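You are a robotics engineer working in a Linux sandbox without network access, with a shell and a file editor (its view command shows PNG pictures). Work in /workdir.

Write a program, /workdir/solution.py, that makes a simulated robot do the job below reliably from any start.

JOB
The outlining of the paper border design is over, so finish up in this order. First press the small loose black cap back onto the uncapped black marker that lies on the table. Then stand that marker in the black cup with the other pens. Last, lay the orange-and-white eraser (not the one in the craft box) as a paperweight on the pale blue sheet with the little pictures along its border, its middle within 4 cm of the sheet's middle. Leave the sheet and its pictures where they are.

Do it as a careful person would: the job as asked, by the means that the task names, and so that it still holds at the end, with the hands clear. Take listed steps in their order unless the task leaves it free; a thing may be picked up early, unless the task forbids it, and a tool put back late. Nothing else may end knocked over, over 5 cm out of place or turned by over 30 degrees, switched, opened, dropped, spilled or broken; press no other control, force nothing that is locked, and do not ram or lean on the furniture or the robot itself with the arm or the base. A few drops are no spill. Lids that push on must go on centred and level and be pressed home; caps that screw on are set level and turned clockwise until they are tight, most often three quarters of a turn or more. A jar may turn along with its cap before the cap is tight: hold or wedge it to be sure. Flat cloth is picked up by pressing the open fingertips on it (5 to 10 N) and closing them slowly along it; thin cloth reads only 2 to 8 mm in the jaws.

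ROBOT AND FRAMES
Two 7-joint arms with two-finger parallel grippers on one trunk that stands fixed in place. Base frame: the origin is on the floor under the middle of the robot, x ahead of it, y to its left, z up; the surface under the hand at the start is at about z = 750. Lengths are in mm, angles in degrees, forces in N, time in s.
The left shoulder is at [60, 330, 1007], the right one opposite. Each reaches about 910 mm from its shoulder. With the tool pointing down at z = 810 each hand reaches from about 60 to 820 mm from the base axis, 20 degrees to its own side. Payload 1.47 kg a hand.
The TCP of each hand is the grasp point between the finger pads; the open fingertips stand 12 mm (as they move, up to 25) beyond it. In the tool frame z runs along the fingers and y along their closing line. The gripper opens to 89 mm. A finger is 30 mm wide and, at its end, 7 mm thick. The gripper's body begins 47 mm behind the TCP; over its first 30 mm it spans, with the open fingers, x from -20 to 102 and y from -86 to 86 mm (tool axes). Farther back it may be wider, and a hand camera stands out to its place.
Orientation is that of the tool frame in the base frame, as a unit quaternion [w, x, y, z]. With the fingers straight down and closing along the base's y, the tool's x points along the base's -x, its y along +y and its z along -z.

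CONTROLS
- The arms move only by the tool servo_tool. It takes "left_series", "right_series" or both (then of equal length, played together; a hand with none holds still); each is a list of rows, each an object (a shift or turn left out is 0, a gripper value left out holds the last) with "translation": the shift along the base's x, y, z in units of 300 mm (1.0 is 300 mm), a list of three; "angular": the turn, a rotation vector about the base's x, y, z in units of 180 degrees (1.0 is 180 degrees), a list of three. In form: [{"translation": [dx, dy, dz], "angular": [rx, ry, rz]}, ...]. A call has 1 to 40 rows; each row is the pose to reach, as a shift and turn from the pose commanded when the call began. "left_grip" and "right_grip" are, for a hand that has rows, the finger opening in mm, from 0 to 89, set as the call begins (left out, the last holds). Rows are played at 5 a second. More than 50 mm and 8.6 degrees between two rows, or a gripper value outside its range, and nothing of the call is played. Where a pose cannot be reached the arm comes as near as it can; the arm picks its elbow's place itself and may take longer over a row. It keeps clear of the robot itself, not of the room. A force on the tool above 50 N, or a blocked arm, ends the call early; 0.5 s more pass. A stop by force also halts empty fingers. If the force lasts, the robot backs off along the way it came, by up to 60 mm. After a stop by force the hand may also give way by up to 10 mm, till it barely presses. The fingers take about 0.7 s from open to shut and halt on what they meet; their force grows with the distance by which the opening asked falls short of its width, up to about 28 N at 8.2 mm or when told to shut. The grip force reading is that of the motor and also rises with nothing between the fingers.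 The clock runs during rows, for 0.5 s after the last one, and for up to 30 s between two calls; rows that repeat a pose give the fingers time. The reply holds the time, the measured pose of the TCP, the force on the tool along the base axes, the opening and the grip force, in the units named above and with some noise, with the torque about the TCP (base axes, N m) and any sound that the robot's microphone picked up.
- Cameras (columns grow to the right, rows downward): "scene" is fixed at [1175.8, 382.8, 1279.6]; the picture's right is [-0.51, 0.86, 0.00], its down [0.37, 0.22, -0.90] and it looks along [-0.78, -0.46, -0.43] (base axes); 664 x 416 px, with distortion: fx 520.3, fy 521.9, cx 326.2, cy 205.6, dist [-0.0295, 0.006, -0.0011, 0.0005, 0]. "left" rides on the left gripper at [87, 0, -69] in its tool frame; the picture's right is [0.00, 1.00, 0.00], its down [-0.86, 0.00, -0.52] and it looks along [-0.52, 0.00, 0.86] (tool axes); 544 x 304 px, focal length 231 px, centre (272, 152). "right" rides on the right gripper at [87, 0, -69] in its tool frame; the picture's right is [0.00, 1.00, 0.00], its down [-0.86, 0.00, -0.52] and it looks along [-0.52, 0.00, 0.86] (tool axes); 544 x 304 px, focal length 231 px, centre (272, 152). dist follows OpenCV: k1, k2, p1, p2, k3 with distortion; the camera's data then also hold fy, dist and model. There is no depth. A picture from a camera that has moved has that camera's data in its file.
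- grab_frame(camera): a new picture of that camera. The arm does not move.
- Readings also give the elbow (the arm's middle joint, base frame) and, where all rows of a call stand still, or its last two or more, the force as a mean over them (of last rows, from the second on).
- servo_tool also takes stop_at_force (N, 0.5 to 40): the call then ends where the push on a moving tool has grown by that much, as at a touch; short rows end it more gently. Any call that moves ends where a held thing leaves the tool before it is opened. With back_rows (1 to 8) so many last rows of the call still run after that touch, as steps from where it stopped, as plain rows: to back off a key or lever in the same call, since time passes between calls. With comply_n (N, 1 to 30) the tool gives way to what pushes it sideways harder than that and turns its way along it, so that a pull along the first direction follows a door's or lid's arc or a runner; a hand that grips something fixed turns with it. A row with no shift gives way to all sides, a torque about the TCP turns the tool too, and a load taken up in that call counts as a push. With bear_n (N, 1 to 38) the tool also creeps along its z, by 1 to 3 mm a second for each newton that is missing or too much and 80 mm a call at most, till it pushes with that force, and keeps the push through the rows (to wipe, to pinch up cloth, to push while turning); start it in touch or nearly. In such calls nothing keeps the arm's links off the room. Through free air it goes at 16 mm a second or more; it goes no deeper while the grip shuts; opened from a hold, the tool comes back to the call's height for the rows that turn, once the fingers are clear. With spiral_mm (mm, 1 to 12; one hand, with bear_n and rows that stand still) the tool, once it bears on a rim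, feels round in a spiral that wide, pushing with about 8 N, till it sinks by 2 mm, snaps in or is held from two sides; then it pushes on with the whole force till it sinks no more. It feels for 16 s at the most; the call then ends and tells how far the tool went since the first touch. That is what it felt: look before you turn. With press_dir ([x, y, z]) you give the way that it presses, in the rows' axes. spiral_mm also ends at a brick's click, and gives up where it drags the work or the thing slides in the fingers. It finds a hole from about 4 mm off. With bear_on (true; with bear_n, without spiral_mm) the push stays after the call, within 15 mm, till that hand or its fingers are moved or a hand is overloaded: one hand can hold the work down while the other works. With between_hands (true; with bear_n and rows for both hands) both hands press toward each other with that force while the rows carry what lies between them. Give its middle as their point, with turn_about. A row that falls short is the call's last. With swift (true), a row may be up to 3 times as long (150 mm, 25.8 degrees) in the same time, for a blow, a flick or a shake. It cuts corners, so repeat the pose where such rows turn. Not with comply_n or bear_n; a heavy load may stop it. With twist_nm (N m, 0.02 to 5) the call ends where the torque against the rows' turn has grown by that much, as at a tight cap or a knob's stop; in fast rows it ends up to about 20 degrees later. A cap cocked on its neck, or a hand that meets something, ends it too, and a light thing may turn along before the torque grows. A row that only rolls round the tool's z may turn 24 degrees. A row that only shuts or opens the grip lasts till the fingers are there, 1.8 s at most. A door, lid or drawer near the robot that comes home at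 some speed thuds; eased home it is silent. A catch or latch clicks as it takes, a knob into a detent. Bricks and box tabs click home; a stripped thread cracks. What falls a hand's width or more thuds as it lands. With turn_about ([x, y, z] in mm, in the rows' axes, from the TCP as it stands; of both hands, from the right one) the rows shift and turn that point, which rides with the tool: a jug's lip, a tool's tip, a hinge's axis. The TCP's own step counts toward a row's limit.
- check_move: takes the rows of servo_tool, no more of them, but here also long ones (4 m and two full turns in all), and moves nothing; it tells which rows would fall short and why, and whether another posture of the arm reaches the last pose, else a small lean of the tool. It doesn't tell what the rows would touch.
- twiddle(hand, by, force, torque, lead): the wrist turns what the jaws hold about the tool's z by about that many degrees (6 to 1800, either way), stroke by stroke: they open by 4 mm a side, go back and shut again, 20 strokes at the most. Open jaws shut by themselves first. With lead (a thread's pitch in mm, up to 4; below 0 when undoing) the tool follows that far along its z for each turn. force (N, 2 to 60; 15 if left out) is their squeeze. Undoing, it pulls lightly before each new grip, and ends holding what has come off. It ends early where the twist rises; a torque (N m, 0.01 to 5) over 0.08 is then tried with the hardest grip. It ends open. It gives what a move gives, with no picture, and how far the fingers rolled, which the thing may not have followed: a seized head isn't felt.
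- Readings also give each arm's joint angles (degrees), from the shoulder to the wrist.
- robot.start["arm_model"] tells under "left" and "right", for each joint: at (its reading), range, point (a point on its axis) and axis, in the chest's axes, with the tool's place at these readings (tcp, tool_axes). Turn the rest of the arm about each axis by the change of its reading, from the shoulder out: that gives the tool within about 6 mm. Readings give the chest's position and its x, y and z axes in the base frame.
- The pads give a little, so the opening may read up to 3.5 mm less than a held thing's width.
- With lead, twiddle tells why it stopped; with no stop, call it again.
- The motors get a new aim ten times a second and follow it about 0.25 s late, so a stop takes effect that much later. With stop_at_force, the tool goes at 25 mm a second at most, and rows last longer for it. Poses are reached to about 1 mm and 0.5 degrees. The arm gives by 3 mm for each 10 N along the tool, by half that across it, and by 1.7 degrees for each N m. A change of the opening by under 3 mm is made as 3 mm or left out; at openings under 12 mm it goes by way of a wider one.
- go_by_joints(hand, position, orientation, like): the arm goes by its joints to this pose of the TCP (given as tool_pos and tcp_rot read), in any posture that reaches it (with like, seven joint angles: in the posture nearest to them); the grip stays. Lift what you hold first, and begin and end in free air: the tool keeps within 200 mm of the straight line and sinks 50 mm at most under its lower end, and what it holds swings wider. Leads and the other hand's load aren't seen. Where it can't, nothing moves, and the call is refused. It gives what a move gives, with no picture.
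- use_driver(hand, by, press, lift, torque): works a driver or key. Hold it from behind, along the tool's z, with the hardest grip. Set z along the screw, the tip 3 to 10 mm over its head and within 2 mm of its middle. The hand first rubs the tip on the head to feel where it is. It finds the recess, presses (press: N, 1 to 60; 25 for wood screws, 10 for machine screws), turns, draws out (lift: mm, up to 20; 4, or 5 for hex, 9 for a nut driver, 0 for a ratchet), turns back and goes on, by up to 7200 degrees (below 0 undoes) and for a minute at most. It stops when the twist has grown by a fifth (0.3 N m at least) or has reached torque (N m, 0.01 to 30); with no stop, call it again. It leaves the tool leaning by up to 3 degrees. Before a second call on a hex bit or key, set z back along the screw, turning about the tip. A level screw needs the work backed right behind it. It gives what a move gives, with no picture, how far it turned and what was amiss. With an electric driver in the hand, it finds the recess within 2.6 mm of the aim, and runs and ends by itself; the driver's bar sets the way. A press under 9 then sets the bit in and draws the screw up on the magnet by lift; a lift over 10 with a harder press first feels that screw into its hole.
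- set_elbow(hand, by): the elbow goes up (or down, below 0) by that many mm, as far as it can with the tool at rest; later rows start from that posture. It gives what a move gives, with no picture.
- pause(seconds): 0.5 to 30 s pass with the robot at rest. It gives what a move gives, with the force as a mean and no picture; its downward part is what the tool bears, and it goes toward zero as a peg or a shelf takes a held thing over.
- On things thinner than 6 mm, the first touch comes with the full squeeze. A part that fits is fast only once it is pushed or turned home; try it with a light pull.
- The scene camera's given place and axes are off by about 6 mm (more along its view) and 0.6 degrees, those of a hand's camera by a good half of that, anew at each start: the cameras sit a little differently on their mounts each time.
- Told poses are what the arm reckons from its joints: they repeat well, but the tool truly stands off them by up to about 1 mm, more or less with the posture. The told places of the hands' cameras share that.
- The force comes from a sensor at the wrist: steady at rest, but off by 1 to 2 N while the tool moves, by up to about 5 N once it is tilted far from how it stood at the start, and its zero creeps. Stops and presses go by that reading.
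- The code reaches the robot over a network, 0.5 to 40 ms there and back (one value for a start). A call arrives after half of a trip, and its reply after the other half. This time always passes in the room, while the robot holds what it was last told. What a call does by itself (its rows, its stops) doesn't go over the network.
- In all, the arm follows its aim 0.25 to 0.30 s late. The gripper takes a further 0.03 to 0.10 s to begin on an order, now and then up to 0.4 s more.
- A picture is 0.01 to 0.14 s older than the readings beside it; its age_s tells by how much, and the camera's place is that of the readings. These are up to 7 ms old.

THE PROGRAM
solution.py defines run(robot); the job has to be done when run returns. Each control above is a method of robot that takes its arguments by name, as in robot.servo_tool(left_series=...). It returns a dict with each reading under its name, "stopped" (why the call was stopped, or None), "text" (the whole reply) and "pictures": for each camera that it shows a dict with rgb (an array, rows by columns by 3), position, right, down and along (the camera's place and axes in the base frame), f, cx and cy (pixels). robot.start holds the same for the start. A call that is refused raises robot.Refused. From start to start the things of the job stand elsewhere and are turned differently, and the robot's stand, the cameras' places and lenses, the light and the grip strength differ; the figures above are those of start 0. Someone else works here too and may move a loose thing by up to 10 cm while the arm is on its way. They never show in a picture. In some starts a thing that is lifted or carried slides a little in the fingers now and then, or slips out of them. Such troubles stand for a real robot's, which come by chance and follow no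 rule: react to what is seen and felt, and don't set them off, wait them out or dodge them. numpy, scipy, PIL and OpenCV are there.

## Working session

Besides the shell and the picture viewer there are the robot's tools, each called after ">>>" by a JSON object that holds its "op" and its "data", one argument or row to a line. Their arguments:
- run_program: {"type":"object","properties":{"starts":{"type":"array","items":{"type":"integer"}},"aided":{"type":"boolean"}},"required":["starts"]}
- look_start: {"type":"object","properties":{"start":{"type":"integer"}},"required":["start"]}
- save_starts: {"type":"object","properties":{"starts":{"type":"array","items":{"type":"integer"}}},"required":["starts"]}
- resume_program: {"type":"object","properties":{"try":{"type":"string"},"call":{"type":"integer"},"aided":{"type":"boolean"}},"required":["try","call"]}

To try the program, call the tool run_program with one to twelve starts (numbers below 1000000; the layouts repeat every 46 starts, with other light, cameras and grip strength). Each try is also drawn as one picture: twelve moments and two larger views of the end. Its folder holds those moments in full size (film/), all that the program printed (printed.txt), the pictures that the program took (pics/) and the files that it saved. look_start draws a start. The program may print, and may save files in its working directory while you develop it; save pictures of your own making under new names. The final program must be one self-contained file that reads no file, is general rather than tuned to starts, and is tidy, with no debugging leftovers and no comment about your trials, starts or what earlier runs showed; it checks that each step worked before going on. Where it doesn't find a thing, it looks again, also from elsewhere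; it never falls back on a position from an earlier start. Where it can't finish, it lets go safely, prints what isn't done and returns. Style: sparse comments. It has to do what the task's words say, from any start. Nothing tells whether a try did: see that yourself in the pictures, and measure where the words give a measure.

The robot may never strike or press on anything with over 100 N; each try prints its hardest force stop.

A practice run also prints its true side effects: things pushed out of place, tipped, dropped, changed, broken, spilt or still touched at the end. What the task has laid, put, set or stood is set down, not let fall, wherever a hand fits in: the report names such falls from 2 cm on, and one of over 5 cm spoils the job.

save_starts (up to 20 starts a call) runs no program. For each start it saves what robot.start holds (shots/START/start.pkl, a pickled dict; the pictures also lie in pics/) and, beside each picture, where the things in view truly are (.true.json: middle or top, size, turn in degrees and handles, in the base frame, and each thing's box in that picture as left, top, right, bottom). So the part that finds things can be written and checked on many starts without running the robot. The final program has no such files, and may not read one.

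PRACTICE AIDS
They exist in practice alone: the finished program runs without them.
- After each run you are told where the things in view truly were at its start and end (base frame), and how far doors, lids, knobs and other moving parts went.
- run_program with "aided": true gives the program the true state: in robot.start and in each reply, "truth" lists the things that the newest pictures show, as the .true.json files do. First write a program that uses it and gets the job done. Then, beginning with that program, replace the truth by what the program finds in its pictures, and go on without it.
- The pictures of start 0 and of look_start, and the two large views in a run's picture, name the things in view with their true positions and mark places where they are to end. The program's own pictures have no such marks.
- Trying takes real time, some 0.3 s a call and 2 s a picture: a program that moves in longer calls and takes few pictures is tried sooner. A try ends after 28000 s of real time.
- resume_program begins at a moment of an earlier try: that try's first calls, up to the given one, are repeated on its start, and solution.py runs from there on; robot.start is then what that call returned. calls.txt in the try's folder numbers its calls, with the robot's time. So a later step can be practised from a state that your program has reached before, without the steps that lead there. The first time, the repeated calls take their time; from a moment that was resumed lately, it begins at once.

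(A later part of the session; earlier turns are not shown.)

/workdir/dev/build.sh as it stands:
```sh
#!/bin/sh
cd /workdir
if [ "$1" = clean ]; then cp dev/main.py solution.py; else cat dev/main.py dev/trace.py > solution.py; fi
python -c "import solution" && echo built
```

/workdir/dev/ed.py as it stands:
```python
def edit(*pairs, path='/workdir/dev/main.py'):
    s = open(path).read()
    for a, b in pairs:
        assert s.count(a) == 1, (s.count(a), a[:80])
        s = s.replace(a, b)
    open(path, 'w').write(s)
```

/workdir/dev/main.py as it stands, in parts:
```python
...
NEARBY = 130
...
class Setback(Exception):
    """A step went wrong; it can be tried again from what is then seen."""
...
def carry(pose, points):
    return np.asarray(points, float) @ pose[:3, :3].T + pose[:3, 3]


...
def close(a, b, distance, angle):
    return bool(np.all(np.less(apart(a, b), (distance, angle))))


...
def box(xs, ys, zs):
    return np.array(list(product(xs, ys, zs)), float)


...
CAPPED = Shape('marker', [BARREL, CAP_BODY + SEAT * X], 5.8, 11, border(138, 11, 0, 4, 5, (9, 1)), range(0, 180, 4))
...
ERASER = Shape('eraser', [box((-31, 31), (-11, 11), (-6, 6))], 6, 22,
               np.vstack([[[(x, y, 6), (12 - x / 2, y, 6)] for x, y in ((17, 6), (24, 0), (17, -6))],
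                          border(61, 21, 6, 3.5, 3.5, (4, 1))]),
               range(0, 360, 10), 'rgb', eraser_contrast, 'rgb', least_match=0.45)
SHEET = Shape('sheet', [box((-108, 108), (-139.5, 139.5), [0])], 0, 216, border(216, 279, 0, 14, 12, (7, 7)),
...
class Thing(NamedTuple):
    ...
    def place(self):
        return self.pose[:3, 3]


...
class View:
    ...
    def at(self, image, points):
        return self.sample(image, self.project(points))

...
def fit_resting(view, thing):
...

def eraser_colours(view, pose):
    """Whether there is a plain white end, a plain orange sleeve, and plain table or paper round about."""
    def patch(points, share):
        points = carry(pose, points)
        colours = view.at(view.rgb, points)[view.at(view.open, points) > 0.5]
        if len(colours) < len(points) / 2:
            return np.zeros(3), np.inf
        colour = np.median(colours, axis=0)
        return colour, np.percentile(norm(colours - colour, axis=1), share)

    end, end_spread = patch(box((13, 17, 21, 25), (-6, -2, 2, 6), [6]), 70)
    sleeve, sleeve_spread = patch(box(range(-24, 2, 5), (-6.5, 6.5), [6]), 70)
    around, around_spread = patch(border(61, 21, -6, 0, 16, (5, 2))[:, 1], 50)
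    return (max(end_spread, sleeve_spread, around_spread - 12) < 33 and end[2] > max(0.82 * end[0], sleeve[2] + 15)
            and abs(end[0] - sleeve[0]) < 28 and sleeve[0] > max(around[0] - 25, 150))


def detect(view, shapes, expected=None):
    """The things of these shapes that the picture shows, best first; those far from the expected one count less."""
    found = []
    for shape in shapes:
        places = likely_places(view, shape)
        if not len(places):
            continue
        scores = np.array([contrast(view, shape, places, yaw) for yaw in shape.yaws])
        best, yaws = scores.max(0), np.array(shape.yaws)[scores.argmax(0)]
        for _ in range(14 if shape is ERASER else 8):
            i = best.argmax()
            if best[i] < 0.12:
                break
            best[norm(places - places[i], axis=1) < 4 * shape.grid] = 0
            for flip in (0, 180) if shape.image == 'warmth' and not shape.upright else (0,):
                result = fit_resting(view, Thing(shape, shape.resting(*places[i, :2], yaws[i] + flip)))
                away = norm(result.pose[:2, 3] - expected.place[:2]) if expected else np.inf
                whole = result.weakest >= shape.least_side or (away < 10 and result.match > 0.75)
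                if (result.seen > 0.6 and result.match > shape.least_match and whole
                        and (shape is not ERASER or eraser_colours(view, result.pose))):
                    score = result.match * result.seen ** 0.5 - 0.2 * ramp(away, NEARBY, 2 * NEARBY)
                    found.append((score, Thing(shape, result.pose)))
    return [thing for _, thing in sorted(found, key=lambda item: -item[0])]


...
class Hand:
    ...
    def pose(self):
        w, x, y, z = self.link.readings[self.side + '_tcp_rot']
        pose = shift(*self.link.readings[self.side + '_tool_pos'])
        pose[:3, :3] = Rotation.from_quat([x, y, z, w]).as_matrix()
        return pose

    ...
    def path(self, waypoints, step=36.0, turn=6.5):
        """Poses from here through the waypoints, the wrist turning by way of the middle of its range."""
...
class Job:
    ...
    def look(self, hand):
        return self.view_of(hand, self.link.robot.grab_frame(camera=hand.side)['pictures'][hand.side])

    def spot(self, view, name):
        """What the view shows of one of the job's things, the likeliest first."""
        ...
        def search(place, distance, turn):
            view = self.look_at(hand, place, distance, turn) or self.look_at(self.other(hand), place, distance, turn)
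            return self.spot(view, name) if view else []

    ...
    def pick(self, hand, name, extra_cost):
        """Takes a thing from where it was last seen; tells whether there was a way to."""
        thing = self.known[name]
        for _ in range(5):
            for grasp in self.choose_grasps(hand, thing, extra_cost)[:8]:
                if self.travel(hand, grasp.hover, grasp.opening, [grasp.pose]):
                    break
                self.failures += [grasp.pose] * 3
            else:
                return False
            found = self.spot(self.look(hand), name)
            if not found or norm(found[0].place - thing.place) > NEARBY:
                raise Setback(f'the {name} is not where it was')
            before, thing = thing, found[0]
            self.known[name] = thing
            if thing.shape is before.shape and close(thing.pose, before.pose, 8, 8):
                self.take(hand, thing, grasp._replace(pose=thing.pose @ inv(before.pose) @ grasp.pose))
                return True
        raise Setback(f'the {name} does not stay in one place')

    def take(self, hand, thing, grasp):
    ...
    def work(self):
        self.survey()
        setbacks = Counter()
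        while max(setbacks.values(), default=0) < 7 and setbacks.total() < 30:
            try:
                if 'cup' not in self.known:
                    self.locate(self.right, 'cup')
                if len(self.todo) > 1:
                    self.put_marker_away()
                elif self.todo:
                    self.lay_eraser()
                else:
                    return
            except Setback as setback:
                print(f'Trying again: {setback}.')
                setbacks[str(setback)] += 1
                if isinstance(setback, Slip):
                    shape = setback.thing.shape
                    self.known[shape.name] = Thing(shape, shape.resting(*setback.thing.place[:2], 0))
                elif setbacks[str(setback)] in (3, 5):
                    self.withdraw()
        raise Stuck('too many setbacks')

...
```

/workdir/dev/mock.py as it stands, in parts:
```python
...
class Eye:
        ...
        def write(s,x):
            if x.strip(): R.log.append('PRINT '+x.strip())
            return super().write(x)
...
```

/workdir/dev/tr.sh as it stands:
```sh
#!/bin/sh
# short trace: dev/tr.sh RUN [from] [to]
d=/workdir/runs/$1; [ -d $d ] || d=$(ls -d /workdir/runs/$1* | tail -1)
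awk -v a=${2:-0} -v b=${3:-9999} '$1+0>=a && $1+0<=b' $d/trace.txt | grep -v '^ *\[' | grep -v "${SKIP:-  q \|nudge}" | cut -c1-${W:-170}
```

View /workdir/pics/g.png

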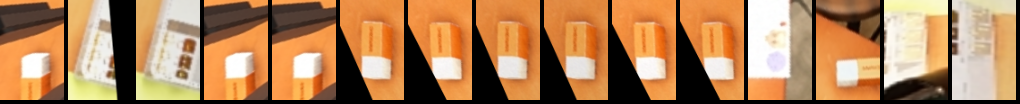

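```bash
cd /workdir && python3 - <<'E'
import sys,re; sys.path.insert(0,'dev')
from ed import edit
s=open('dev/main.py').read()
a=s.index("def eraser_colours(view, pose):"); b=s.index("def detect(view, shapes")
s=s[:a]+'''def eraser_colours(view, pose):
    """Whether there is a plain white end and a plain orange sleeve, the two alike in red."""
    def patch(xs, ys):
        points = carry(pose, box(xs, ys, [6]))
        colours = view.at(view.rgb, points)[view.at(view.open, points) > 0.5]
        if len(colours) < len(points) / 2:
            return np.zeros(3), np.inf
        colour = np.median(colours, axis=0)
        return colour, np.percentile(norm(colours - colour, axis=1), 70)

    end, end_spread = patch((13, 17, 21, 25), (-6, -2, 2, 6))
    sleeve, sleeve_spread = patch(range(-24, 2, 5), (-6.5, 6.5))
    return (end_spread < 22 and sleeve_spread < 30 and end[2] > max(0.82 * end[0], sleeve[2] + 15)
            and abs(end[0] - sleeve[0]) < 18 and sleeve[0] > 130)


'''+s[b:]
open('dev/main.py','w').write(s)
edit(("eraser_contrast, 'rgb', least_match=0.45)","eraser_contrast, 'rgb', least_match=0.58)"),
("""                away = norm(result.pose[:2, 3] - expected.place[:2]) if expected else np.inf
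                whole = result.weakest >= shape.least_side or (away < 10 and result.match > 0.75)
                if (result.seen > 0.6 and result.match > shape.least_match and whole
                        and (shape is not ERASER or eraser_colours(view, result.pose))):
""","""                if (result.seen > 0.6 and result.match > shape.least_match and result.weakest >= shape.least_side
                        and (shape is not ERASER or eraser_colours(view, result.pose))):
                    away = norm(result.pose[:2, 3] - expected.place[:2]) if expected else 0
"""),
("""            found = self.spot(self.look(hand), name)
            if not found or norm(found[0].place - thing.place) > NEARBY:
                raise Setback(f'the {name} is not where it was')
""","""            view = self.look(hand)
            found = [each for each in self.spot(view, name) if norm(each.place - thing.place) < NEARBY]
            again = fit_resting(view, thing)
            if again.match > 0.72 and close(again.pose, thing.pose, 8, 8):
                found = [each for each in found if norm(each.place - thing.place) < 15] + [Thing(thing.shape, again.pose)]
            if not found:
                self.failures.append(grasp.pose)
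                raise Setback(f'the {name} is not where it was')
"""))
E
sh dev/build.sh; cat > dev/res.py <<'E'
"""Short summary of runs: python3 dev/res.py 024"""
import sys,glob,re
for d in sorted(glob.glob(f'/workdir/runs/{sys.argv[1]}*')):
    print(d.split('/')[-1],' | '.join(l.strip().replace('Trying again: ','') for l in open(d+'/printed.txt')))
E
```

```text
built
```

>>> {"op": "run_program", "data": {
  "starts": [33,8,11,27,18,6]
}}

```text
start 33: the program ran to its end; ended at 263 s after 179 calls; force stops 0; side effects: none; picture: runs/024_start33/film.png
truly, at the start (base frame, mm): permanent marker middle [387.0, 180.0, 756.0], turned 90.0 degrees; pen cup middle [482.0, 8.0, 796.0], turned 13.0 degrees; eraser middle [665.0, -170.0, 756.0], turned 126.0 degrees; border sheet middle [787.0, -155.0, 750.0], its own corners [[904.0, -287.0, 750.0], [886.0, -9.0, 750.0], [670.0, -23.0, 750.0], [689.0, -302.0, 750.0]], 100% lying open; felt pen cap middle [464.0, 46.0, 894.0], turned -169.0 degrees; felt pen cap middle [449.0, 32.0, 886.0], turned -118.0 degrees; whiteboard marker cap middle [464.0, 6.0, 871.0], turned -49.0 degrees; paint marker cap middle [474.0, -8.0, 864.0], turned 47.0 degrees; felt pen cap middle [482.0, 49.0, 888.0], turned 142.0 degrees; gel pen cap middle [501.0, 43.0, 882.0], turned 95.0 degrees; highlighter cap middle [493.0, -4.0, 848.0], turned 162.0 degrees; ballpoint pen cap middle [514.0, 32.0, 876.0], turned 50.0 degrees; whiteboard marker middle [464.0, 6.0, 818.0], turned -49.0 degrees; paint marker middle [474.0, -8.0, 815.0], turned 47.0 degrees; felt pen middle [456.0, 26.0, 826.0], turned -118.0 degrees; pencil middle [516.0, 14.0, 840.0], turned 2.0 degrees
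truly, at the end (base frame, mm): permanent marker middle [484.0, 14.0, 821.0], turned 53.0 degrees; pen cup middle [482.0, 8.0, 796.0], turned 13.0 degrees; eraser middle [787.0, -153.0, 756.0], turned -165.0 degrees; border sheet middle [788.0, -156.0, 750.0], its own corners [[904.0, -288.0, 750.0], [887.0, -10.0, 750.0], [671.0, -23.0, 750.0], [689.0, -302.0, 750.0]], 100% lying open; rubber roller middle [534.0, 334.0, 762.0], turned 98.0 degrees; envelope cut-out middle [635.0, 255.0, 750.0], its own corners [[648.0, 227.0, 750.0], [655.0, 279.0, 751.0], [622.0, 284.0, 751.0], [615.0, 231.0, 750.0]], 100% lying open; felt pen cap middle [464.0, 46.0, 894.0], turned -169.0 degrees; felt pen cap middle [482.0, 49.0, 888.0], turned 142.0 degrees; gel pen cap middle [501.0, 43.0, 882.0], turned 95.0 degrees; felt pen cap middle [449.0, 32.0, 886.0], turned -118.0 degrees; ballpoint pen cap middle [514.0, 32.0, 876.0], turned 50.0 degrees; lamp cut-out middle [626.0, 175.0, 750.0], its own corners [[636.0, 148.0, 750.0], [638.0, 179.0, 750.0], [608.0, 186.0, 750.0], [621.0, 150.0, 750.0]], 100% lying open; backpack cut-out middle [723.0, -287.0, 751.0], its own corners [[754.0, -298.0, 750.0], [734.0, -271.0, 751.0], [699.0, -275.0, 751.0], [695.0, -302.0, 751.0]], 100% lying open; permanent marker cap middle [484.0, 14.0, 877.0], turned -28.0 degrees; felt pen middle [467.0, 37.0, 830.0], turned -169.0 degrees; felt pen middle [482.0, 40.0, 827.0], turned 142.0 degrees
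truly, parts that move: roller drum turns from 0 (shut) to 360 (open) degrees: 0.6 at the start, 0.6 to 0.6 on the way, 0.6 at the end; box latch turns from 0 (shut) to 128 (open) degrees: 128 at the start, 128 to 128 on the way, 128 at the end; binder clip jaw turns from 0 (shut) to 35 (open) degrees: -0 at the start, -0 to -0 on the way, -0 at the end; binder clip jaw turns from 0 (shut) to 35 (open) degrees: -0 at the start, -0 to -0 on the way, -0 at the end; binder clip jaw turns from 0 (shut) to 35 (open) degrees: -0 at the start, -0 to -0 on the way, -0 at the end; binder clip jaw turns from 0 (shut) to 35 (open) degrees: -0 at the start, -0 to -0 on the way, -0 at the end; binder clip jaw turns from 0 (shut) to 35 (open) degrees: -0 at the start, -0 to -0 on the way, -0 at the end; binder clip jaw turns from 0 (shut) to 35 (open) degrees: -0 at the start, -0 to -0 on the way, -0 at the end
Trying again: the fingers did not get round the marker.
Trying again: the eraser slipped out of the fingers.
Done.
cpu 30 calls 179

start 8: the program ran to its end; ended at 397 s after 208 calls; force stops 0; side effects: none; picture: runs/024_start8/film.png
truly, at the start (base frame, mm): permanent marker middle [387.0, 230.0, 756.0], turned 90.0 degrees; pen cup middle [567.0, 9.0, 796.0], turned 87.0 degrees; eraser middle [548.0, -222.0, 756.0], turned -11.0 degrees; border sheet middle [787.0, -106.0, 750.0], its own corners [[904.0, -238.0, 750.0], [886.0, 41.0, 750.0], [670.0, 26.0, 750.0], [688.0, -252.0, 750.0]], 100% lying open; felt pen cap middle [527.0, 20.0, 888.0], turned -144.0 degrees; felt pen cap middle [526.0, 2.0, 894.0], turned -95.0 degrees; gel pen cap middle [539.0, 37.0, 882.0], turned 168.0 degrees; ballpoint pen cap middle [553.0, 46.0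, 876.0], turned 124.0 degrees; felt pen cap middle [535.0, -16.0, 886.0], turned -44.0 degrees; whiteboard marker cap middle [564.0, -9.0, 871.0], turned 25.0 degrees; paint marker cap middle [581.0, -3.0, 864.0], turned 121.0 degrees; permanent marker cap middle [400.0, 50.0, 767.0], turned 90.0 degrees; pencil middle [571.0, 43.0, 840.0], turned 76.0 degrees; highlighter cap middle [582.0, 16.0, 848.0], turned -124.0 degrees; felt pen middle [536.0, 18.0, 827.0], turned -144.0 degrees; felt pen middle [535.0, 3.0, 830.0], turned -95.0 degrees
truly, at the end (base frame, mm): permanent marker middle [360.0, 119.0, 756.0], turned 60.0 degrees; pen cup middle [567.0, 9.0, 796.0], turned 87.0 degrees; eraser middle [548.0, -222.0, 756.0], turned -11.0 degrees; border sheet middle [787.0, -106.0, 750.0], its own corners [[904.0, -238.0, 750.0], [886.0, 41.0, 750.0], [670.0, 26.0, 750.0], [688.0, -252.0, 750.0]], 100% lying open; roller drum middle [525.0, 450.0, 766.0], turned to 0.6 degrees (shut 0.0, open 360.0); rubber roller middle [534.0, 384.0, 762.0], turned 98.0 degrees; lined note slip middle [525.0, 605.0, 750.0], its own corners [[557.0, 538.0, 750.0], [568.0, 665.0, 750.0], [493.0, 672.0, 750.0], [482.0, 545.0, 750.0]], 100% lying open; camera cut-out middle [634.0, 415.0, 750.0], its own corners [[642.0, 393.0, 750.0], [651.0, 430.0, 751.0], [629.0, 436.0, 751.0], [620.0, 399.0, 750.0]], 100% lying open; paper burnisher middle [615.0, 550.0, 753.0], turned 102.0 degrees; envelope cut-out middle [635.0, 304.0, 750.0], its own corners [[648.0, 277.0, 750.0], [655.0, 328.0, 751.0], [622.0, 333.0, 751.0], [615.0, 281.0, 750.0]], 100% lying open; plant cut-out middle [649.0, 365.0, 750.0], its own corners [[670.0, 366.0, 750.0], [666.0, 377.0, 750.0], [633.0, 373.0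, 751.0], [641.0, 348.0, 750.0]], 100% lying open; felt pen cap middle [535.0, -16.0, 886.0], turned -44.0 degrees; lamp cut-out middle [626.0, 224.0, 750.0], its own corners [[636.0, 197.0, 750.0], [639.0, 229.0, 750.0], [608.0, 236.0, 750.0], [621.0, 200.0, 750.0]], 100% lying open; backpack cut-out middle [722.0, -237.0, 751.0], its own corners [[753.0, -248.0, 750.0], [734.0, -221.0, 751.0], [699.0, -225.0, 751.0], [694.0, -252.0, 751.0]], 100% lying open; felt pen cap middle [526.0, 2.0, 894.0], turned -95.0 degrees; gel pen cap middle [539.0, 37.0, 882.0], turned 168.0 degrees
truly, parts that move: roller drum turns from 0 (shut) to 360 (open) degrees: 0.6 at the start, 0.6 to 0.6 on the way, 0.6 at the end
Trying again: the cap slipped out of the fingers.
Trying again: the cap had to be moved to a better place first.
Trying again: the cap slipped out of the fingers.
Trying again: the fingers did not get round the cap.
Trying again: there is no way to take the cap.
Trying again: there is no way to take the cap.
Trying again: there is no way to take the cap.
Trying again: there is no way to take the cap.
Trying again: there is no way to take the cap.
Trying again: there is no way to take the cap.
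Trying again: there is no way to take the cap.
Stopping: too many setbacks.
Not done: cap the marker; stand the marker in the cup; lay the eraser on the sheet.
cpu 105 calls 208

start 11: the program ran to its end; ended at 410 s after 270 calls; force stops 0; side effects: none; picture: runs/024_start11/film.png
truly, at the start (base frame, mm): permanent marker middle [437.0, 230.0, 756.0], turned 90.0 degrees; pen cup middle [612.0, -82.0, 796.0], turned 22.0 degrees; eraser middle [370.0, -207.0, 756.0], turned 30.0 degrees; border sheet middle [837.0, -105.0, 750.0], its own corners [[954.0, -237.0, 750.0], [935.0, 41.0, 750.0], [720.0, 27.0, 750.0], [739.0, -252.0, 750.0]], 100% lying open; felt pen cap middle [576.0, -64.0, 886.0], turned -109.0 degrees; felt pen cap middle [588.0, -48.0, 894.0], turned -159.0 degrees; permanent marker cap middle [450.0, 50.0, 767.0], turned 90.0 degrees; whiteboard marker cap middle [595.0, -87.0, 871.0], turned -40.0 degrees; felt pen cap middle [605.0, -41.0, 888.0], turned 151.0 degrees; paint marker cap middle [607.0, -99.0, 864.0], turned 56.0 degrees; gel pen cap middle [625.0, -44.0, 882.0], turned 104.0 degrees; highlighter cap middle [625.0, -92.0, 848.0], turned 171.0 degrees; ballpoint pen cap middle [640.0, -53.0, 876.0], turned 59.0 degrees; felt pen middle [583.0, -68.0, 826.0], turned -109.0 degrees; felt pen middle [593.0, -56.0, 830.0], turned -159.0 degrees; whiteboard marker middle [595.0, -87.0, 818.0], turned -40.0 degrees
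truly, at the end (base frame, mm): permanent marker middle [613.0, -77.0, 821.0], turned 142.0 degrees; pen cup middle [612.0, -82.0, 796.0], turned 22.0 degrees; eraser middle [838.0, -104.0, 756.0], turned -135.0 degrees; border sheet middle [837.0, -105.0, 750.0], its own corners [[954.0, -237.0, 750.0], [935.0, 41.0, 750.0], [720.0, 27.0, 750.0], [739.0, -252.0, 750.0]], 100% lying open; rubber roller middle [584.0, 384.0, 762.0], turned 98.0 degrees; paint marker cap middle [607.0, -99.0, 864.0], turned 56.0 degrees; whiteboard marker cap middle [595.0, -87.0, 871.0], turned -40.0 degrees; felt pen cap middle [576.0, -64.0, 886.0], turned -108.0 degrees; permanent marker cap middle [613.0, -77.0, 877.0], turned 45.0 degrees; highlighter cap middle [625.0, -92.0, 848.0], turned 171.0 degrees; felt pen cap middle [588.0, -48.0, 894.0], turned -159.0 degrees; lamp cut-out middle [676.0, 225.0, 750.0], its own corners [[686.0, 198.0, 750.0], [688.0, 229.0, 750.0], [658.0, 236.0, 750.0], [671.0, 200.0, 750.0]], 100% lying open; whiteboard marker middle [595.0, -87.0, 818.0], turned -40.0 degrees; felt pen middle [584.0, -68.0, 826.0], turned -108.0 degrees; felt pen cap middle [605.0, -41.0, 888.0], turned 151.0 degrees; gel pen cap middle [625.0, -44.0, 882.0], turned 104.0 degrees
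truly, parts that move: roller drum turns from 0 (shut) to 360 (open) degrees: 0.6 at the start, 0.6 to 0.6 on the way, 0.6 at the end; box latch turns from 0 (shut) to 128 (open) degrees: 128 at the start, 128 to 128 on the way, 128 at the end; binder clip jaw turns from 0 (shut) to 35 (open) degrees: -0 at the start, -0 to -0 on the way, -0 at the end; binder clip jaw turns from 0 (shut) to 35 (open) degrees: -0 at the start, -0 to -0 on the way, -0 at the end
Trying again: the fingers did not get round the marker.
Trying again: the cap slipped out of the fingers.
Trying again: the cap slipped out of the fingers.
Trying again: the cap had to be moved to a better place first.
Trying again: the cap slipped out of the fingers.
Trying again: the marker slipped out of the fingers.
Trying again: the marker slipped out of the fingers.
Done.
cpu 53 calls 270

start 27: the program ran to its end; ended at 220 s after 153 calls; force stops 0; side effects: none; picture: runs/024_start27/film.png
truly, at the start (base frame, mm): permanent marker middle [387.0, 230.0, 756.0], turned 90.0 degrees; pen cup middle [635.0, -109.0, 796.0], turned 172.0 degrees; eraser middle [559.0, -221.0, 756.0], turned -51.0 degrees; border sheet middle [787.0, -106.0, 750.0], its own corners [[904.0, -238.0, 750.0], [886.0, 41.0, 750.0], [670.0, 26.0, 750.0], [688.0, -252.0, 750.0]], 100% lying open; permanent marker cap middle [400.0, 50.0, 767.0], turned 90.0 degrees; gel pen cap middle [605.0, -135.0, 882.0], turned -106.0 degrees; ballpoint pen cap middle [597.0, -120.0, 876.0], turned -150.0 degrees; felt pen cap middle [621.0, -148.0, 888.0], turned -58.0 degrees; felt pen cap middle [639.0, -151.0, 894.0], turned -9.0 degrees; felt pen cap middle [657.0, -142.0, 886.0], turned 42.0 degrees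; pencil middle [601.0, -103.0, 840.0], turned 162.0 degrees; whiteboard marker cap middle [653.0, -113.0, 871.0], turned 111.0 degrees; highlighter cap middle [629.0, -94.0, 848.0], turned -38.0 degrees; paint marker cap middle [648.0, -96.0, 864.0], turned -153.0 degrees; ballpoint pen middle [604.0, -117.0, 821.0], turned -150.0 degrees; gel pen middle [611.0, -130.0, 824.0], turned -106.0 degrees
truly, at the end (base frame, mm): permanent marker middle [630.0, -113.0, 821.0], turned 24.0 degrees; pen cup middle [635.0, -109.0, 796.0], turned 172.0 degrees; eraser middle [787.0, -108.0, 756.0], turned -120.0 degrees; border sheet middle [787.0, -106.0, 750.0], its own corners [[904.0, -238.0, 750.0], [885.0, 41.0, 750.0], [670.0, 26.0, 750.0], [688.0, -252.0, 750.0]], 100% lying open; roller drum middle [525.0, 450.0, 766.0], turned to 0.6 degrees (shut 0.0, open 360.0); rubber roller middle [534.0, 384.0, 762.0], turned 98.0 degrees; felt pen cap middle [621.0, -148.0, 888.0], turned -58.0 degrees; camera cut-out middle [634.0, 415.0, 750.0], its own corners [[642.0, 393.0, 750.0], [651.0, 430.0, 751.0], [629.0, 436.0, 751.0], [620.0, 399.0, 750.0]], 100% lying open; gel pen cap middle [605.0, -135.0, 882.0], turned -106.0 degrees; felt pen cap middle [639.0, -151.0, 894.0], turned -9.0 degrees; plant cut-out middle [649.0, 365.0, 750.0], its own corners [[670.0, 366.0, 750.0], [666.0, 377.0, 750.0], [633.0, 373.0, 751.0], [641.0, 348.0, 750.0]], 100% lying open; ballpoint pen cap middle [597.0, -120.0, 876.0], turned -150.0 degrees; envelope cut-out middle [635.0, 304.0, 750.0], its own corners [[648.0, 277.0, 750.0], [655.0, 328.0, 751.0], [622.0, 333.0, 751.0], [615.0, 281.0, 750.0]], 100% lying open; lined note slip middle [525.0, 605.0, 750.0], its own corners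 [[557.0, 538.0, 750.0], [568.0, 665.0, 750.0], [493.0, 672.0, 750.0], [482.0, 545.0, 750.0]], 100% lying open; paper burnisher middle [615.0, 550.0, 753.0], turned 102.0 degrees; felt pen cap middle [657.0, -142.0, 886.0], turned 42.0 degrees
truly, parts that move: roller drum turns from 0 (shut) to 360 (open) degrees: 0.6 at the start, 0.6 to 0.6 on the way, 0.6 at the end; binder clip jaw turns from 0 (shut) to 35 (open) degrees: -0 at the start, -0 to -0 on the way, -0 at the end; box latch turns from 0 (shut) to 128 (open) degrees: 128 at the start, 128 to 128 on the way, 128 at the end
Done.
cpu 20 calls 153

start 18: the program ran to its end; ended at 222 s after 150 calls; force stops 0; side effects: none; picture: runs/024_start18/film.png
truly, at the start (base frame, mm): permanent marker middle [387.0, 230.0, 756.0], turned 90.0 degrees; pen cup middle [613.0, -80.0, 796.0], turned -54.0 degrees; eraser middle [233.0, -168.0, 756.0], turned -74.0 degrees; border sheet middle [787.0, -105.0, 750.0], its own corners [[904.0, -237.0, 750.0], [885.0, 41.0, 750.0], [670.0, 27.0, 750.0], [689.0, -252.0, 750.0]], 100% lying open; paint marker cap middle [595.0, -79.0, 864.0], turned -20.0 degrees; permanent marker cap middle [400.0, 50.0, 767.0], turned 90.0 degrees; felt pen cap middle [622.0, -41.0, 886.0], turned 175.0 degrees; whiteboard marker cap middle [604.0, -64.0, 871.0], turned -116.0 degrees; highlighter cap middle [606.0, -95.0, 848.0], turned 95.0 degrees; felt pen cap middle [640.0, -48.0, 894.0], turned 124.0 degrees; ballpoint pen cap middle [647.0, -100.0, 876.0], turned -17.0 degrees; gel pen cap middle [653.0, -84.0, 882.0], turned 28.0 degrees; pencil middle [632.0, -109.0, 840.0], turned -65.0 degrees; felt pen cap middle [651.0, -63.0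, 888.0], turned 75.0 degrees; paint marker middle [595.0, -79.0, 815.0], turned -20.0 degrees; whiteboard marker middle [604.0, -64.0, 818.0], turned -116.0 degrees
truly, at the end (base frame, mm): permanent marker middle [618.0, -79.0, 821.0], turned 23.0 degrees; pen cup middle [613.0, -80.0, 796.0], turned -54.0 degrees; eraser middle [787.0, -108.0, 756.0], turned -136.0 degrees; border sheet middle [787.0, -105.0, 750.0], its own corners [[904.0, -237.0, 750.0], [885.0, 41.0, 750.0], [670.0, 27.0, 750.0], [689.0, -252.0, 750.0]], 100% lying open; roller drum middle [525.0, 450.0, 766.0], turned to 0.6 degrees (shut 0.0, open 360.0); rubber roller middle [534.0, 384.0, 762.0], turned 98.0 degrees; camera cut-out middle [634.0, 415.0, 750.0], its own corners [[642.0, 394.0, 750.0], [651.0, 431.0, 751.0], [629.0, 436.0, 751.0], [620.0, 399.0, 750.0]], 100% lying open; plant cut-out middle [649.0, 365.0, 750.0], its own corners [[670.0, 366.0, 750.0], [666.0, 377.0, 750.0], [633.0, 374.0, 751.0], [641.0, 348.0, 750.0]], 100% lying open; lined note slip middle [525.0, 605.0, 750.0], its own corners [[557.0, 539.0, 750.0], [568.0, 665.0, 750.0], [492.0, 672.0, 750.0], [481.0, 545.0, 750.0]], 100% lying open; envelope cut-out middle [635.0, 305.0, 750.0], its own corners [[648.0, 277.0, 750.0], [655.0, 329.0, 751.0], [622.0, 334.0, 751.0], [615.0, 281.0, 750.0]], 100% lying open; paper burnisher middle [615.0, 550.0, 753.0], turned 102.0 degrees; lamp cut-out middle [626.0, 225.0, 750.0], its own corners [[636.0, 198.0, 750.0], [638.0, 229.0, 750.0], [608.0, 236.0, 750.0], [621.0, 200.0, 750.0]], 100% lying open; clock cut-out middle [701.0, 427.0, 750.0], its own corners [[711.0, 410.0, 750.0], [719.0, 432.0, 751.0], [691.0, 443.0, 751.0], [684.0, 418.0, 750.0]], 100%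 lying open; highlighter cap middle [606.0, -95.0, 848.0], turned 95.0 degrees; paint marker cap middle [595.0, -79.0, 864.0], turned -20.0 degrees; shoe cut-out middle [715.0, 371.0, 750.0], its own corners [[730.0, 359.0, 750.0], [713.0, 395.0, 751.0], [703.0, 362.0, 750.0], [711.0, 349.0, 750.0]], 100% lying open
truly, parts that move: roller drum turns from 0 (shut) to 360 (open) degrees: 0.6 at the start, 0.6 to 0.6 on the way, 0.6 at the end; box latch turns from 0 (shut) to 128 (open) degrees: 128 at the start, 128 to 128 on the way, 128 at the end; binder clip jaw turns from 0 (shut) to 35 (open) degrees: -0 at the start, -0 to -0 on the way, -0 at the end
Done.
cpu 30 calls 150

start 6: the program ran to its end; ended at 184 s after 127 calls; force stops 0; side effects: none; picture: runs/024_start6/film.png
truly, at the start (base frame, mm): permanent marker middle [387.0, 230.0, 756.0], turned 90.0 degrees; pen cup middle [592.0, 16.0, 796.0], turned -142.0 degrees; eraser middle [468.0, 117.0, 756.0], turned 32.0 degrees; border sheet middle [787.0, -106.0, 750.0], its own corners [[904.0, -238.0, 750.0], [886.0, 41.0, 750.0], [670.0, 26.0, 750.0], [688.0, -252.0, 750.0]], 100% lying open; ballpoint pen cap middle [573.0, -19.0, 876.0], turned -104.0 degrees; gel pen cap middle [590.0, -24.0, 882.0], turned -60.0 degrees; felt pen cap middle [610.0, -21.0, 888.0], turned -12.0 degrees; felt pen cap middle [625.0, -10.0, 894.0], turned 37.0 degrees; paint marker cap middle [592.0, 34.0, 864.0], turned -107.0 degrees; permanent marker cap middle [400.0, 50.0, 767.0], turned 90.0 degrees; rubber roller middle [534.0, 384.0, 762.0], turned 98.0 degrees; pencil middle [564.0, -4.0, 840.0], turned -152.0 degrees; highlighter cap middle [577.0, 22.0, 848.0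], turned 8.0 degrees; whiteboard marker cap middle [607.0, 26.0, 871.0], turned 157.0 degrees; felt pen cap middle [632.0, 9.0, 886.0], turned 88.0 degrees; ballpoint pen middle [577.0, -12.0, 821.0], turned -104.0 degrees
truly, at the end (base frame, mm): permanent marker middle [594.0, 11.0, 821.0], turned 31.0 degrees; pen cup middle [592.0, 16.0, 796.0], turned -142.0 degrees; eraser middle [788.0, -105.0, 756.0], turned 15.0 degrees; border sheet middle [787.0, -106.0, 750.0], its own corners [[904.0, -238.0, 750.0], [886.0, 41.0, 750.0], [670.0, 26.0, 750.0], [688.0, -252.0, 750.0]], 100% lying open; roller drum middle [525.0, 450.0, 766.0], turned to 0.6 degrees (shut 0.0, open 360.0); rubber roller middle [534.0, 384.0, 762.0], turned 98.0 degrees; camera cut-out middle [634.0, 415.0, 750.0], its own corners [[642.0, 393.0, 750.0], [651.0, 430.0, 751.0], [629.0, 436.0, 751.0], [620.0, 399.0, 750.0]], 100% lying open; plant cut-out middle [649.0, 365.0, 750.0], its own corners [[670.0, 366.0, 750.0], [666.0, 377.0, 750.0], [633.0, 373.0, 751.0], [641.0, 348.0, 750.0]], 100% lying open; envelope cut-out middle [635.0, 304.0, 750.0], its own corners [[648.0, 277.0, 750.0], [655.0, 328.0, 751.0], [622.0, 333.0, 751.0], [615.0, 281.0, 750.0]], 100% lying open; paper burnisher middle [615.0, 550.0, 753.0], turned 102.0 degrees; lamp cut-out middle [626.0, 224.0, 750.0], its own corners [[636.0, 197.0, 750.0], [639.0, 229.0, 750.0], [608.0, 236.0, 750.0], [621.0, 200.0, 750.0]], 100% lying open; clock cut-out middle [701.0, 427.0, 750.0], its own corners [[712.0, 410.0, 750.0], [719.0, 431.0, 751.0], [691.0, 442.0, 751.0], [685.0, 417.0, 750.0]], 100% lying open; shoe cut-out middle [715.0, 371.0, 750.0], its own corners [[730.0, 358.0, 750.0], [713.0, 395.0, 751.0],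 [703.0, 361.0, 750.0], [711.0, 349.0, 750.0]], 100% lying open; paint marker cap middle [592.0, 34.0, 864.0], turned -107.0 degrees; gel pen cap middle [590.0, -24.0, 882.0], turned -60.0 degrees; backpack cut-out middle [722.0, -237.0, 751.0], its own corners [[753.0, -248.0, 750.0], [734.0, -221.0, 751.0], [699.0, -225.0, 751.0], [694.0, -252.0, 751.0]], 100% lying open
truly, parts that move: roller drum turns from 0 (shut) to 360 (open) degrees: 0.6 at the start, 0.6 to 0.6 on the way, 0.6 at the end; box latch turns from 0 (shut) to 128 (open) degrees: 128 at the start, 128 to 128 on the way, 128 at the end; binder clip jaw turns from 0 (shut) to 35 (open) degrees: -0 at the start, -0 to -0 on the way, -0 at the end; binder clip jaw turns from 0 (shut) to 35 (open) degrees: -0 at the start, -0 to -0 on the way, -0 at the end; binder clip jaw turns from 0 (shut) to 35 (open) degrees: -0 at the start, -0 to -0 on the way, -0 at the end
Done.
cpu 21 calls 127
```

```bash
cd /workdir && SKIP='nudge\|  q \|check:' W=150 sh dev/tr.sh 024_start8 14 135 | grep -v "89 = True" | cut -c1-150 | head -90
```

```text
 17   spot view17 cap = (<STANDING_CAP [398.8  48.4 767. ] y0> <STANDING_CAP [398.9  48.5 767. ] y0> +1)
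 17 > park left array(46, 4)
 19   travel left [[350. 400. 870.] h14 l0] = True
 21   travel right [[398.8  48.4 851.6] h48 l0] 34.5 ([[398.8  48.4 786.6] h48 l0]) = True
 22   spot view22 cap = (<STANDING_CAP [399.4  49.  767. ] y0> <STANDING_CAP [399.4  49.  767. ] y0> +2)
 22 > take right <STANDING_CAP [399.4  49.  767. ] y0> <G c0.0 [[399.4  49.  786.6] h48 l0] w12.5>
 24   feel right [[399.4  49.  794.6] h48 l0] = False
 25   feel right [[399.4  49.  786.6] h48 l0] = False
 28 > meet 
 31   stopped: stopped in row 4 (right hand): the held thing left the tool; the commanded pose is now the measured one None
 31 !! travel the cap slipped out of the fingers
 31 > locate right cap
 34   spot view34 cap = (<LYING_CAP [383.2  52.9 756.2] y175> <LYING_CAP [383.1  53.  756.2] y175>)
 36   travel right [[383.2  52.9 840.7] h-5 l0] 34.5 ([[383.2  52.9 775.7] h-5 l0]) = True
 37   spot view37 cap = (<LYING_CAP [383.6  52.5 756.2] y175> <LYING_CAP [383.6  52.5 756.2] y175>)
 37 > take right <LYING_CAP [383.6  52.5 756.2] y175> <G c7.3 [[383.6  52.5 775.7] h-5 l0] w12.5>
 39   feel right [[383.6  52.5 783.7] h-5 l0] = False
 40   feel right [[383.6  52.5 768.2] h-5 l0] = True
 44 > put_down right ((9.9 [[360.   80.  756.2] h120 l0]) (6.6 [[360.   80.  756.2] h-60 l0]) +9)
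 46   travel right [[359.8 -80.  840. ] h-30 l0] = True
 47   feel right [[359.8 -80.  785. ] h-30 l0] = False
 48   feel right [[359.8 -80.  767. ] h-30 l0] = True
 50 > locate right cap
 53   spot view53 cap = (<LYING_CAP [359.5 -80.4 756.2] y149> <LYING_CAP [359.6 -80.4 756.2] y149> +3)
 55   travel right [[312.4 -52.2 818.9] h-31 l55] 34.5 ([[351.1 -75.3 777.4] h-31 l55]) = True
 56   spot view56 cap = (<LYING_CAP [361.  -80.2 756.2] y149> <LYING_CAP [361.  -80.1 756.2] y150> +2)
 56 > take right <LYING_CAP [361.  -80.2 756.2] y149> <G c5.4 [[352.6 -75.1 777.4] h-31 l55] w12.5>
 58   feel right [[352.6 -75.1 785.4] h-31 l55] = False
 59   feel right [[352.6 -75.1 770.1] h-31 l55] = True
 63 > meet 
 66   stopped: stopped in row 13 (right hand): the held thing left the tool; the commanded pose is now the measured one thud
 66 !! travel the cap slipped out of the fingers
 66 > locate right cap
 69   spot view69 cap = (<LYING_CAP [520.2 -53.7 756.2] y-17> <LYING_CAP [520.2 -53.7 756.2] y-17> +2)
 72   spot view72 cap = (<LYING_CAP [520.7 -54.  756.2] y-19> <LYING_CAP [519.9 -53.6 756.2] y-15> +5)
 75   spot view75 cap = (<LYING_CAP [516.8 -54.  756.2] y154>)
 78   spot view78 cap = (<LYING_CAP [520.8 -52.5 756.2] y-17> <LYING_CAP [521.1 -52.6 756.2] y-16> +3)
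 78 > put_down left ((0.5 [[360.  120.  755.5] h0 l0]) (0.5 [[360.  120.  755.5] h30 l0]) +58) <BARE [-11.9   0.   19.9] y0>
 80   travel left [[370.3 114.  841. ] h-30 l0] = True
 81   feel left [[370.3 114.  786. ] h-30 l0] = False
 82   feel left [[370.3 114.  767.4] h-30 l0] = True
 84 > park right array(46, 4)
 87   travel right [[ 430. -400. 1030.] h-11 l0] = True
 89   travel left [[482.4 -88.4 827.6] h43 l45] 55.1 ([[510.8 -61.9 778.7] h43 l45]) = True
 90   spot view90 cap = (<LYING_CAP [522.  -52.7 756.2] y-16> <LYING_CAP [522.  -52.7 756.2] y-16> +3)
 90 > take left <LYING_CAP [522.  -52.7 756.2] y-16> <G c24.6 [[512.2 -62.2 778.7] h44 l45] w33.0618510267787>
 92   feel left [[512.2 -62.2 786.7] h44 l45] = False
 93   feel left [[512.2 -62.2 769.8] h44 l45] = True
 98 !! take the fingers did not get round the cap
 98 > locate left marker
101   spot view101 marker = (<BARE [358.1 117.2 755.5] y-30> <BARE [358.1 117.2 755.5] y-30> +16)
103   travel left [[368.5 111.3 840.7] h-30 l0] 33 ([[368.5 111.3 775.7] h-30 l0]) = True
104   spot view104 marker = (<BARE [358.4 116.9 755.5] y-30> <BARE [358.4 117.  755.5] y-30> +16)
104 > take left <BARE [358.4 116.9 755.5] y-30> <G c0.0 [[368.8 111.  775.7] h-30 l0] w11>
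106   feel left [[368.8 111.  783.7] h-30 l0] = False
107   feel left [[368.8 111.  768.3] h-30 l0] = True
111 > locate right cap
115   spot view115 cap = (<LYING_CAP [534.6 -40.7 756.2] y14> <LYING_CAP [534.6 -40.7 756.2] y15> +3)
115 > locate right cap
118   spot view118 cap = ()
121   spot view121 cap = (<LYING_CAP [535.2 -40.8 756.2] y15> <LYING_CAP [535.2 -40.9 756.2] y15> +4)
121 > locate right cap
124   spot view124 cap = ()
127   spot view127 cap = (<LYING_CAP [535.4 -40.7 756.2] y15> <LYING_CAP [535.5 -40.6 756.2] y15> +4)
127 > put_down left ((0.5 [[360.  120.  755.5] h0 l0]) (0.5 [[360.  120.  755.5] h30 l0]) +58) <BARE [-12.1   0.   19.9] y0>
129   travel left [[370.1 113.4 840.9] h-30 l0] = True
130   feel left [[370.1 113.4 785.9] h-30 l0] = False
131   feel left [[370.4 114.  767.4] h-30 l0] = True
133 > park left
135   travel left [[ 350.  400. 1030.] h14 l0] = True
135 > park right
```

```bash
cd /workdir && grep -h -B1 -A6 "slipped out" runs/0{18,19,20,23,24}*/trace.txt | grep "stopped:\|slipped\|spot view.* = (<" | cut -c1-110 | head -5; python3 - <<'E'
import glob,re
for d in sorted(glob.glob('/workdir/runs/0[12]*/trace.txt')):
    L=open(d).read().splitlines()
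    for i,l in enumerate(L):
        m=re.search(r'!! (\w+) the (\w+) slipped',l)
        if m:
            st=[x for x in L[max(0,i-3):i] if 'stopped:' in x]
            ctx=[x for x in L[:i] if ' > ' in x and 'park' not in x][-1].split()[2]
            n=int(l.split()[0]); take=[x for x in L[:i] if '> take' in x and {'marker':'BARE\|CAPPED','cap':'_CAP','eraser':'ERASER'}[m[2]].split('\\|')[0] in x]
            nxt=[x for x in L[i:] if '> take' in x][:1]
            print(d.split('/')[3],n,m[2],m[1],ctx,re.search(r'row \d+',st[-1])[0] if st and 'row' in st[-1] else '-', 'taken@',take[-1].split()[0] if take else '', re.search(r'\[[^\]]*\]',take[-1])[0] if take else '','->',re.search(r'<[^>]*>',nxt[0])[0] if nxt else '')
E
```

```text
 33 !! travel the marker slipped out of the fingers
 35 !! travel the cap slipped out of the fingers
 38   spot view38 marker = (<BARE [384.8 235.8 755.5] y-54> <BARE [384.7 235.9 755.5] y-54> +13)
 50 !! travel the marker slipped out of the fingers
 52 !! travel the cap slipped out of the fingers
012_start0 31 marker travel meet row 33 taken@ 6 [386.2 230.5 755.5] -> <BARE [401.7  48.  755.5] y-91>
014_start0 42 marker travel meet row 24 taken@ 6 [386.1 230.5 755.5] -> <BARE [375.5  10.5 755.5] y-97>
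015_start0 29 cap travel meet row 7 taken@ 21 [400.9  50.6 767. ] -> <LYING_CAP [416.8 116.8 756.2] y142>
015_start0 44 cap travel meet row 14 taken@ 35 [416.8 116.8 756.2] -> <LYING_CAP [502.   35.8 756.2] y139>
015_start0 59 cap travel meet row 15 taken@ 50 [502.   35.8 756.2] -> <LYING_CAP [520.2 102.2 756.2] y-53>
015_start0 72 cap take take row 3 taken@ 65 [520.2 102.2 756.2] -> <LYING_CAP [568.7 138.6 756.2] y-90>
015_start2 31 marker travel meet row 29 taken@ 6 [387.  230.6 755.5] -> <BARE [375.4 185.4 755.5] y-53>
018_start1 33 marker travel meet row 29 taken@ 7 [386.4 281.1 755.5] -> <BARE [385.5 235.3 755.5] y-55>
018_start1 35 cap travel locate row 14 taken@ 23 [399.9 100.6 767. ] -> <BARE [385.5 235.3 755.5] y-55>
018_start5 50 marker travel meet row 15 taken@ 7 [386.2 229.5 755.5] -> <BARE [407.5 264.9 755.5] y-19>
018_start5 52 cap travel locate row 6 taken@ 40 [399.6  50.3 767. ] -> <BARE [407.5 264.9 755.5] y-19>
018_start5 152 marker travel meet row 21 taken@ 139 [459.4 187.5 755.5] -> <BARE [413.6 153.5 755.5] y-32>
019_start14 30 cap travel meet row 11 taken@ 20 [449.9  50.4 767. ] -> <LYING_CAP [419.1  98.2 756.2] y-131>
020_start0 28 cap take take row 4 taken@ 22 [401.   50.5 767. ] -> <LYING_CAP [408.4  19.9 756.2] y-109>
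020_start0 147 eraser travel put_down row 3 taken@ 138 [334.5 -51.4 756. ] -> <ERASER [335.7 -50.4 756. ] y107>
020_start15 41 marker travel meet row 28 taken@ 6 [386.8 230.5 755.5] -> <BARE [373.  296.5 755.5] y85>
020_start33 47 marker travel meet row 18 taken@ 20 [436.5 252.4 755.5] -> <BARE [320.6 259.7 755.5] y-15>
020_start33 65 cap travel meet row 11 taken@ 34 [400.8   0.2 767. ] -> <STANDING_CAP [432.  -86.3 767. ] y0>
020_start33 224 marker travel meet row 18 taken@ 56 [320.6 259.7 755.5] -> <BARE [336.7 368.2 755.5] y99>
020_start33 375 cap travel meet row 4 taken@ 214 [432.  -86.3 767. ] -> <LYING_CAP [486.1 163.6 756.2] y-29>
023_start20 32 marker travel meet row 23 taken@ 7 [387.3 229.1 755.5] -> <BARE [310.9 209.6 755.5] y-36>
023_start20 34 cap travel locate row 12 taken@ 22 [400.5  49.1 767. ] -> <BARE [310.9 209.6 755.5] y-36>
023_start20 66 cap travel meet row 22 taken@ 55 [400.2 -81.7 756.2] -> <LYING_CAP [370.5 119.5 756.2] y-76>
023_start25 33 marker travel meet row 29 taken@ 6 [386.2 230.1 755.5] -> <BARE [389.8 156.7 755.5] y-68>
023_start25 52 cap travel meet row 11 taken@ 22 [399.8  49.5 767. ] -> <LYING_CAP [287.   53.5 756.2] y-172>
023_start25 123 cap travel meet row 15 taken@ 79 [359.4 -80.2 756.2] -> <LYING_CAP [278.6  62.4 756.2] y148>
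023_start33 226 eraser travel put_down row 6 taken@ 216 [ 666.  -169.3  756. ] -> 
024_start11 44 cap travel meet row 8 taken@ 34 [450.5  50.  767. ] -> <LYING_CAP [350.3 218.6 756.2] y129>
024_start11 71 cap travel put_down row 8 taken@ 62 [350.3 218.6 756.2] -> <LYING_CAP [315.4 158.9 756.2] y46>
024_start11 105 cap travel meet row 4 taken@ 96 [399.7 -39.5 756.2] -> <LYING_CAP [376.9  16.8 756.2] y106>
024_start11 124 marker travel meet row 22 taken@ 18 [392.1 176.5 755.5] -> <BARE [381.2 342.7 755.5] y57>
024_start11 142 marker travel meet row 12 taken@ 130 [381.2 342.7 755.5] -> <BARE [401.2 308.3 755.5] y41>
024_start33 145 eraser travel put_down - taken@ 137 [ 666.1 -169.5  756. ] -> <ERASER [ 666.5 -171.1  756. ] y124>
024_start8 31 cap travel meet row 4 taken@ 22 [399.4  49.  767. ] -> <LYING_CAP [383.6  52.5 756.2] y175>
024_start8 66 cap travel meet row 13 taken@ 56 [361.  -80.2 756.2] -> <LYING_CAP [522.  -52.7 756.2] y-16><stdin>:9: SyntaxWarning: invalid escape sequence '\|'
```

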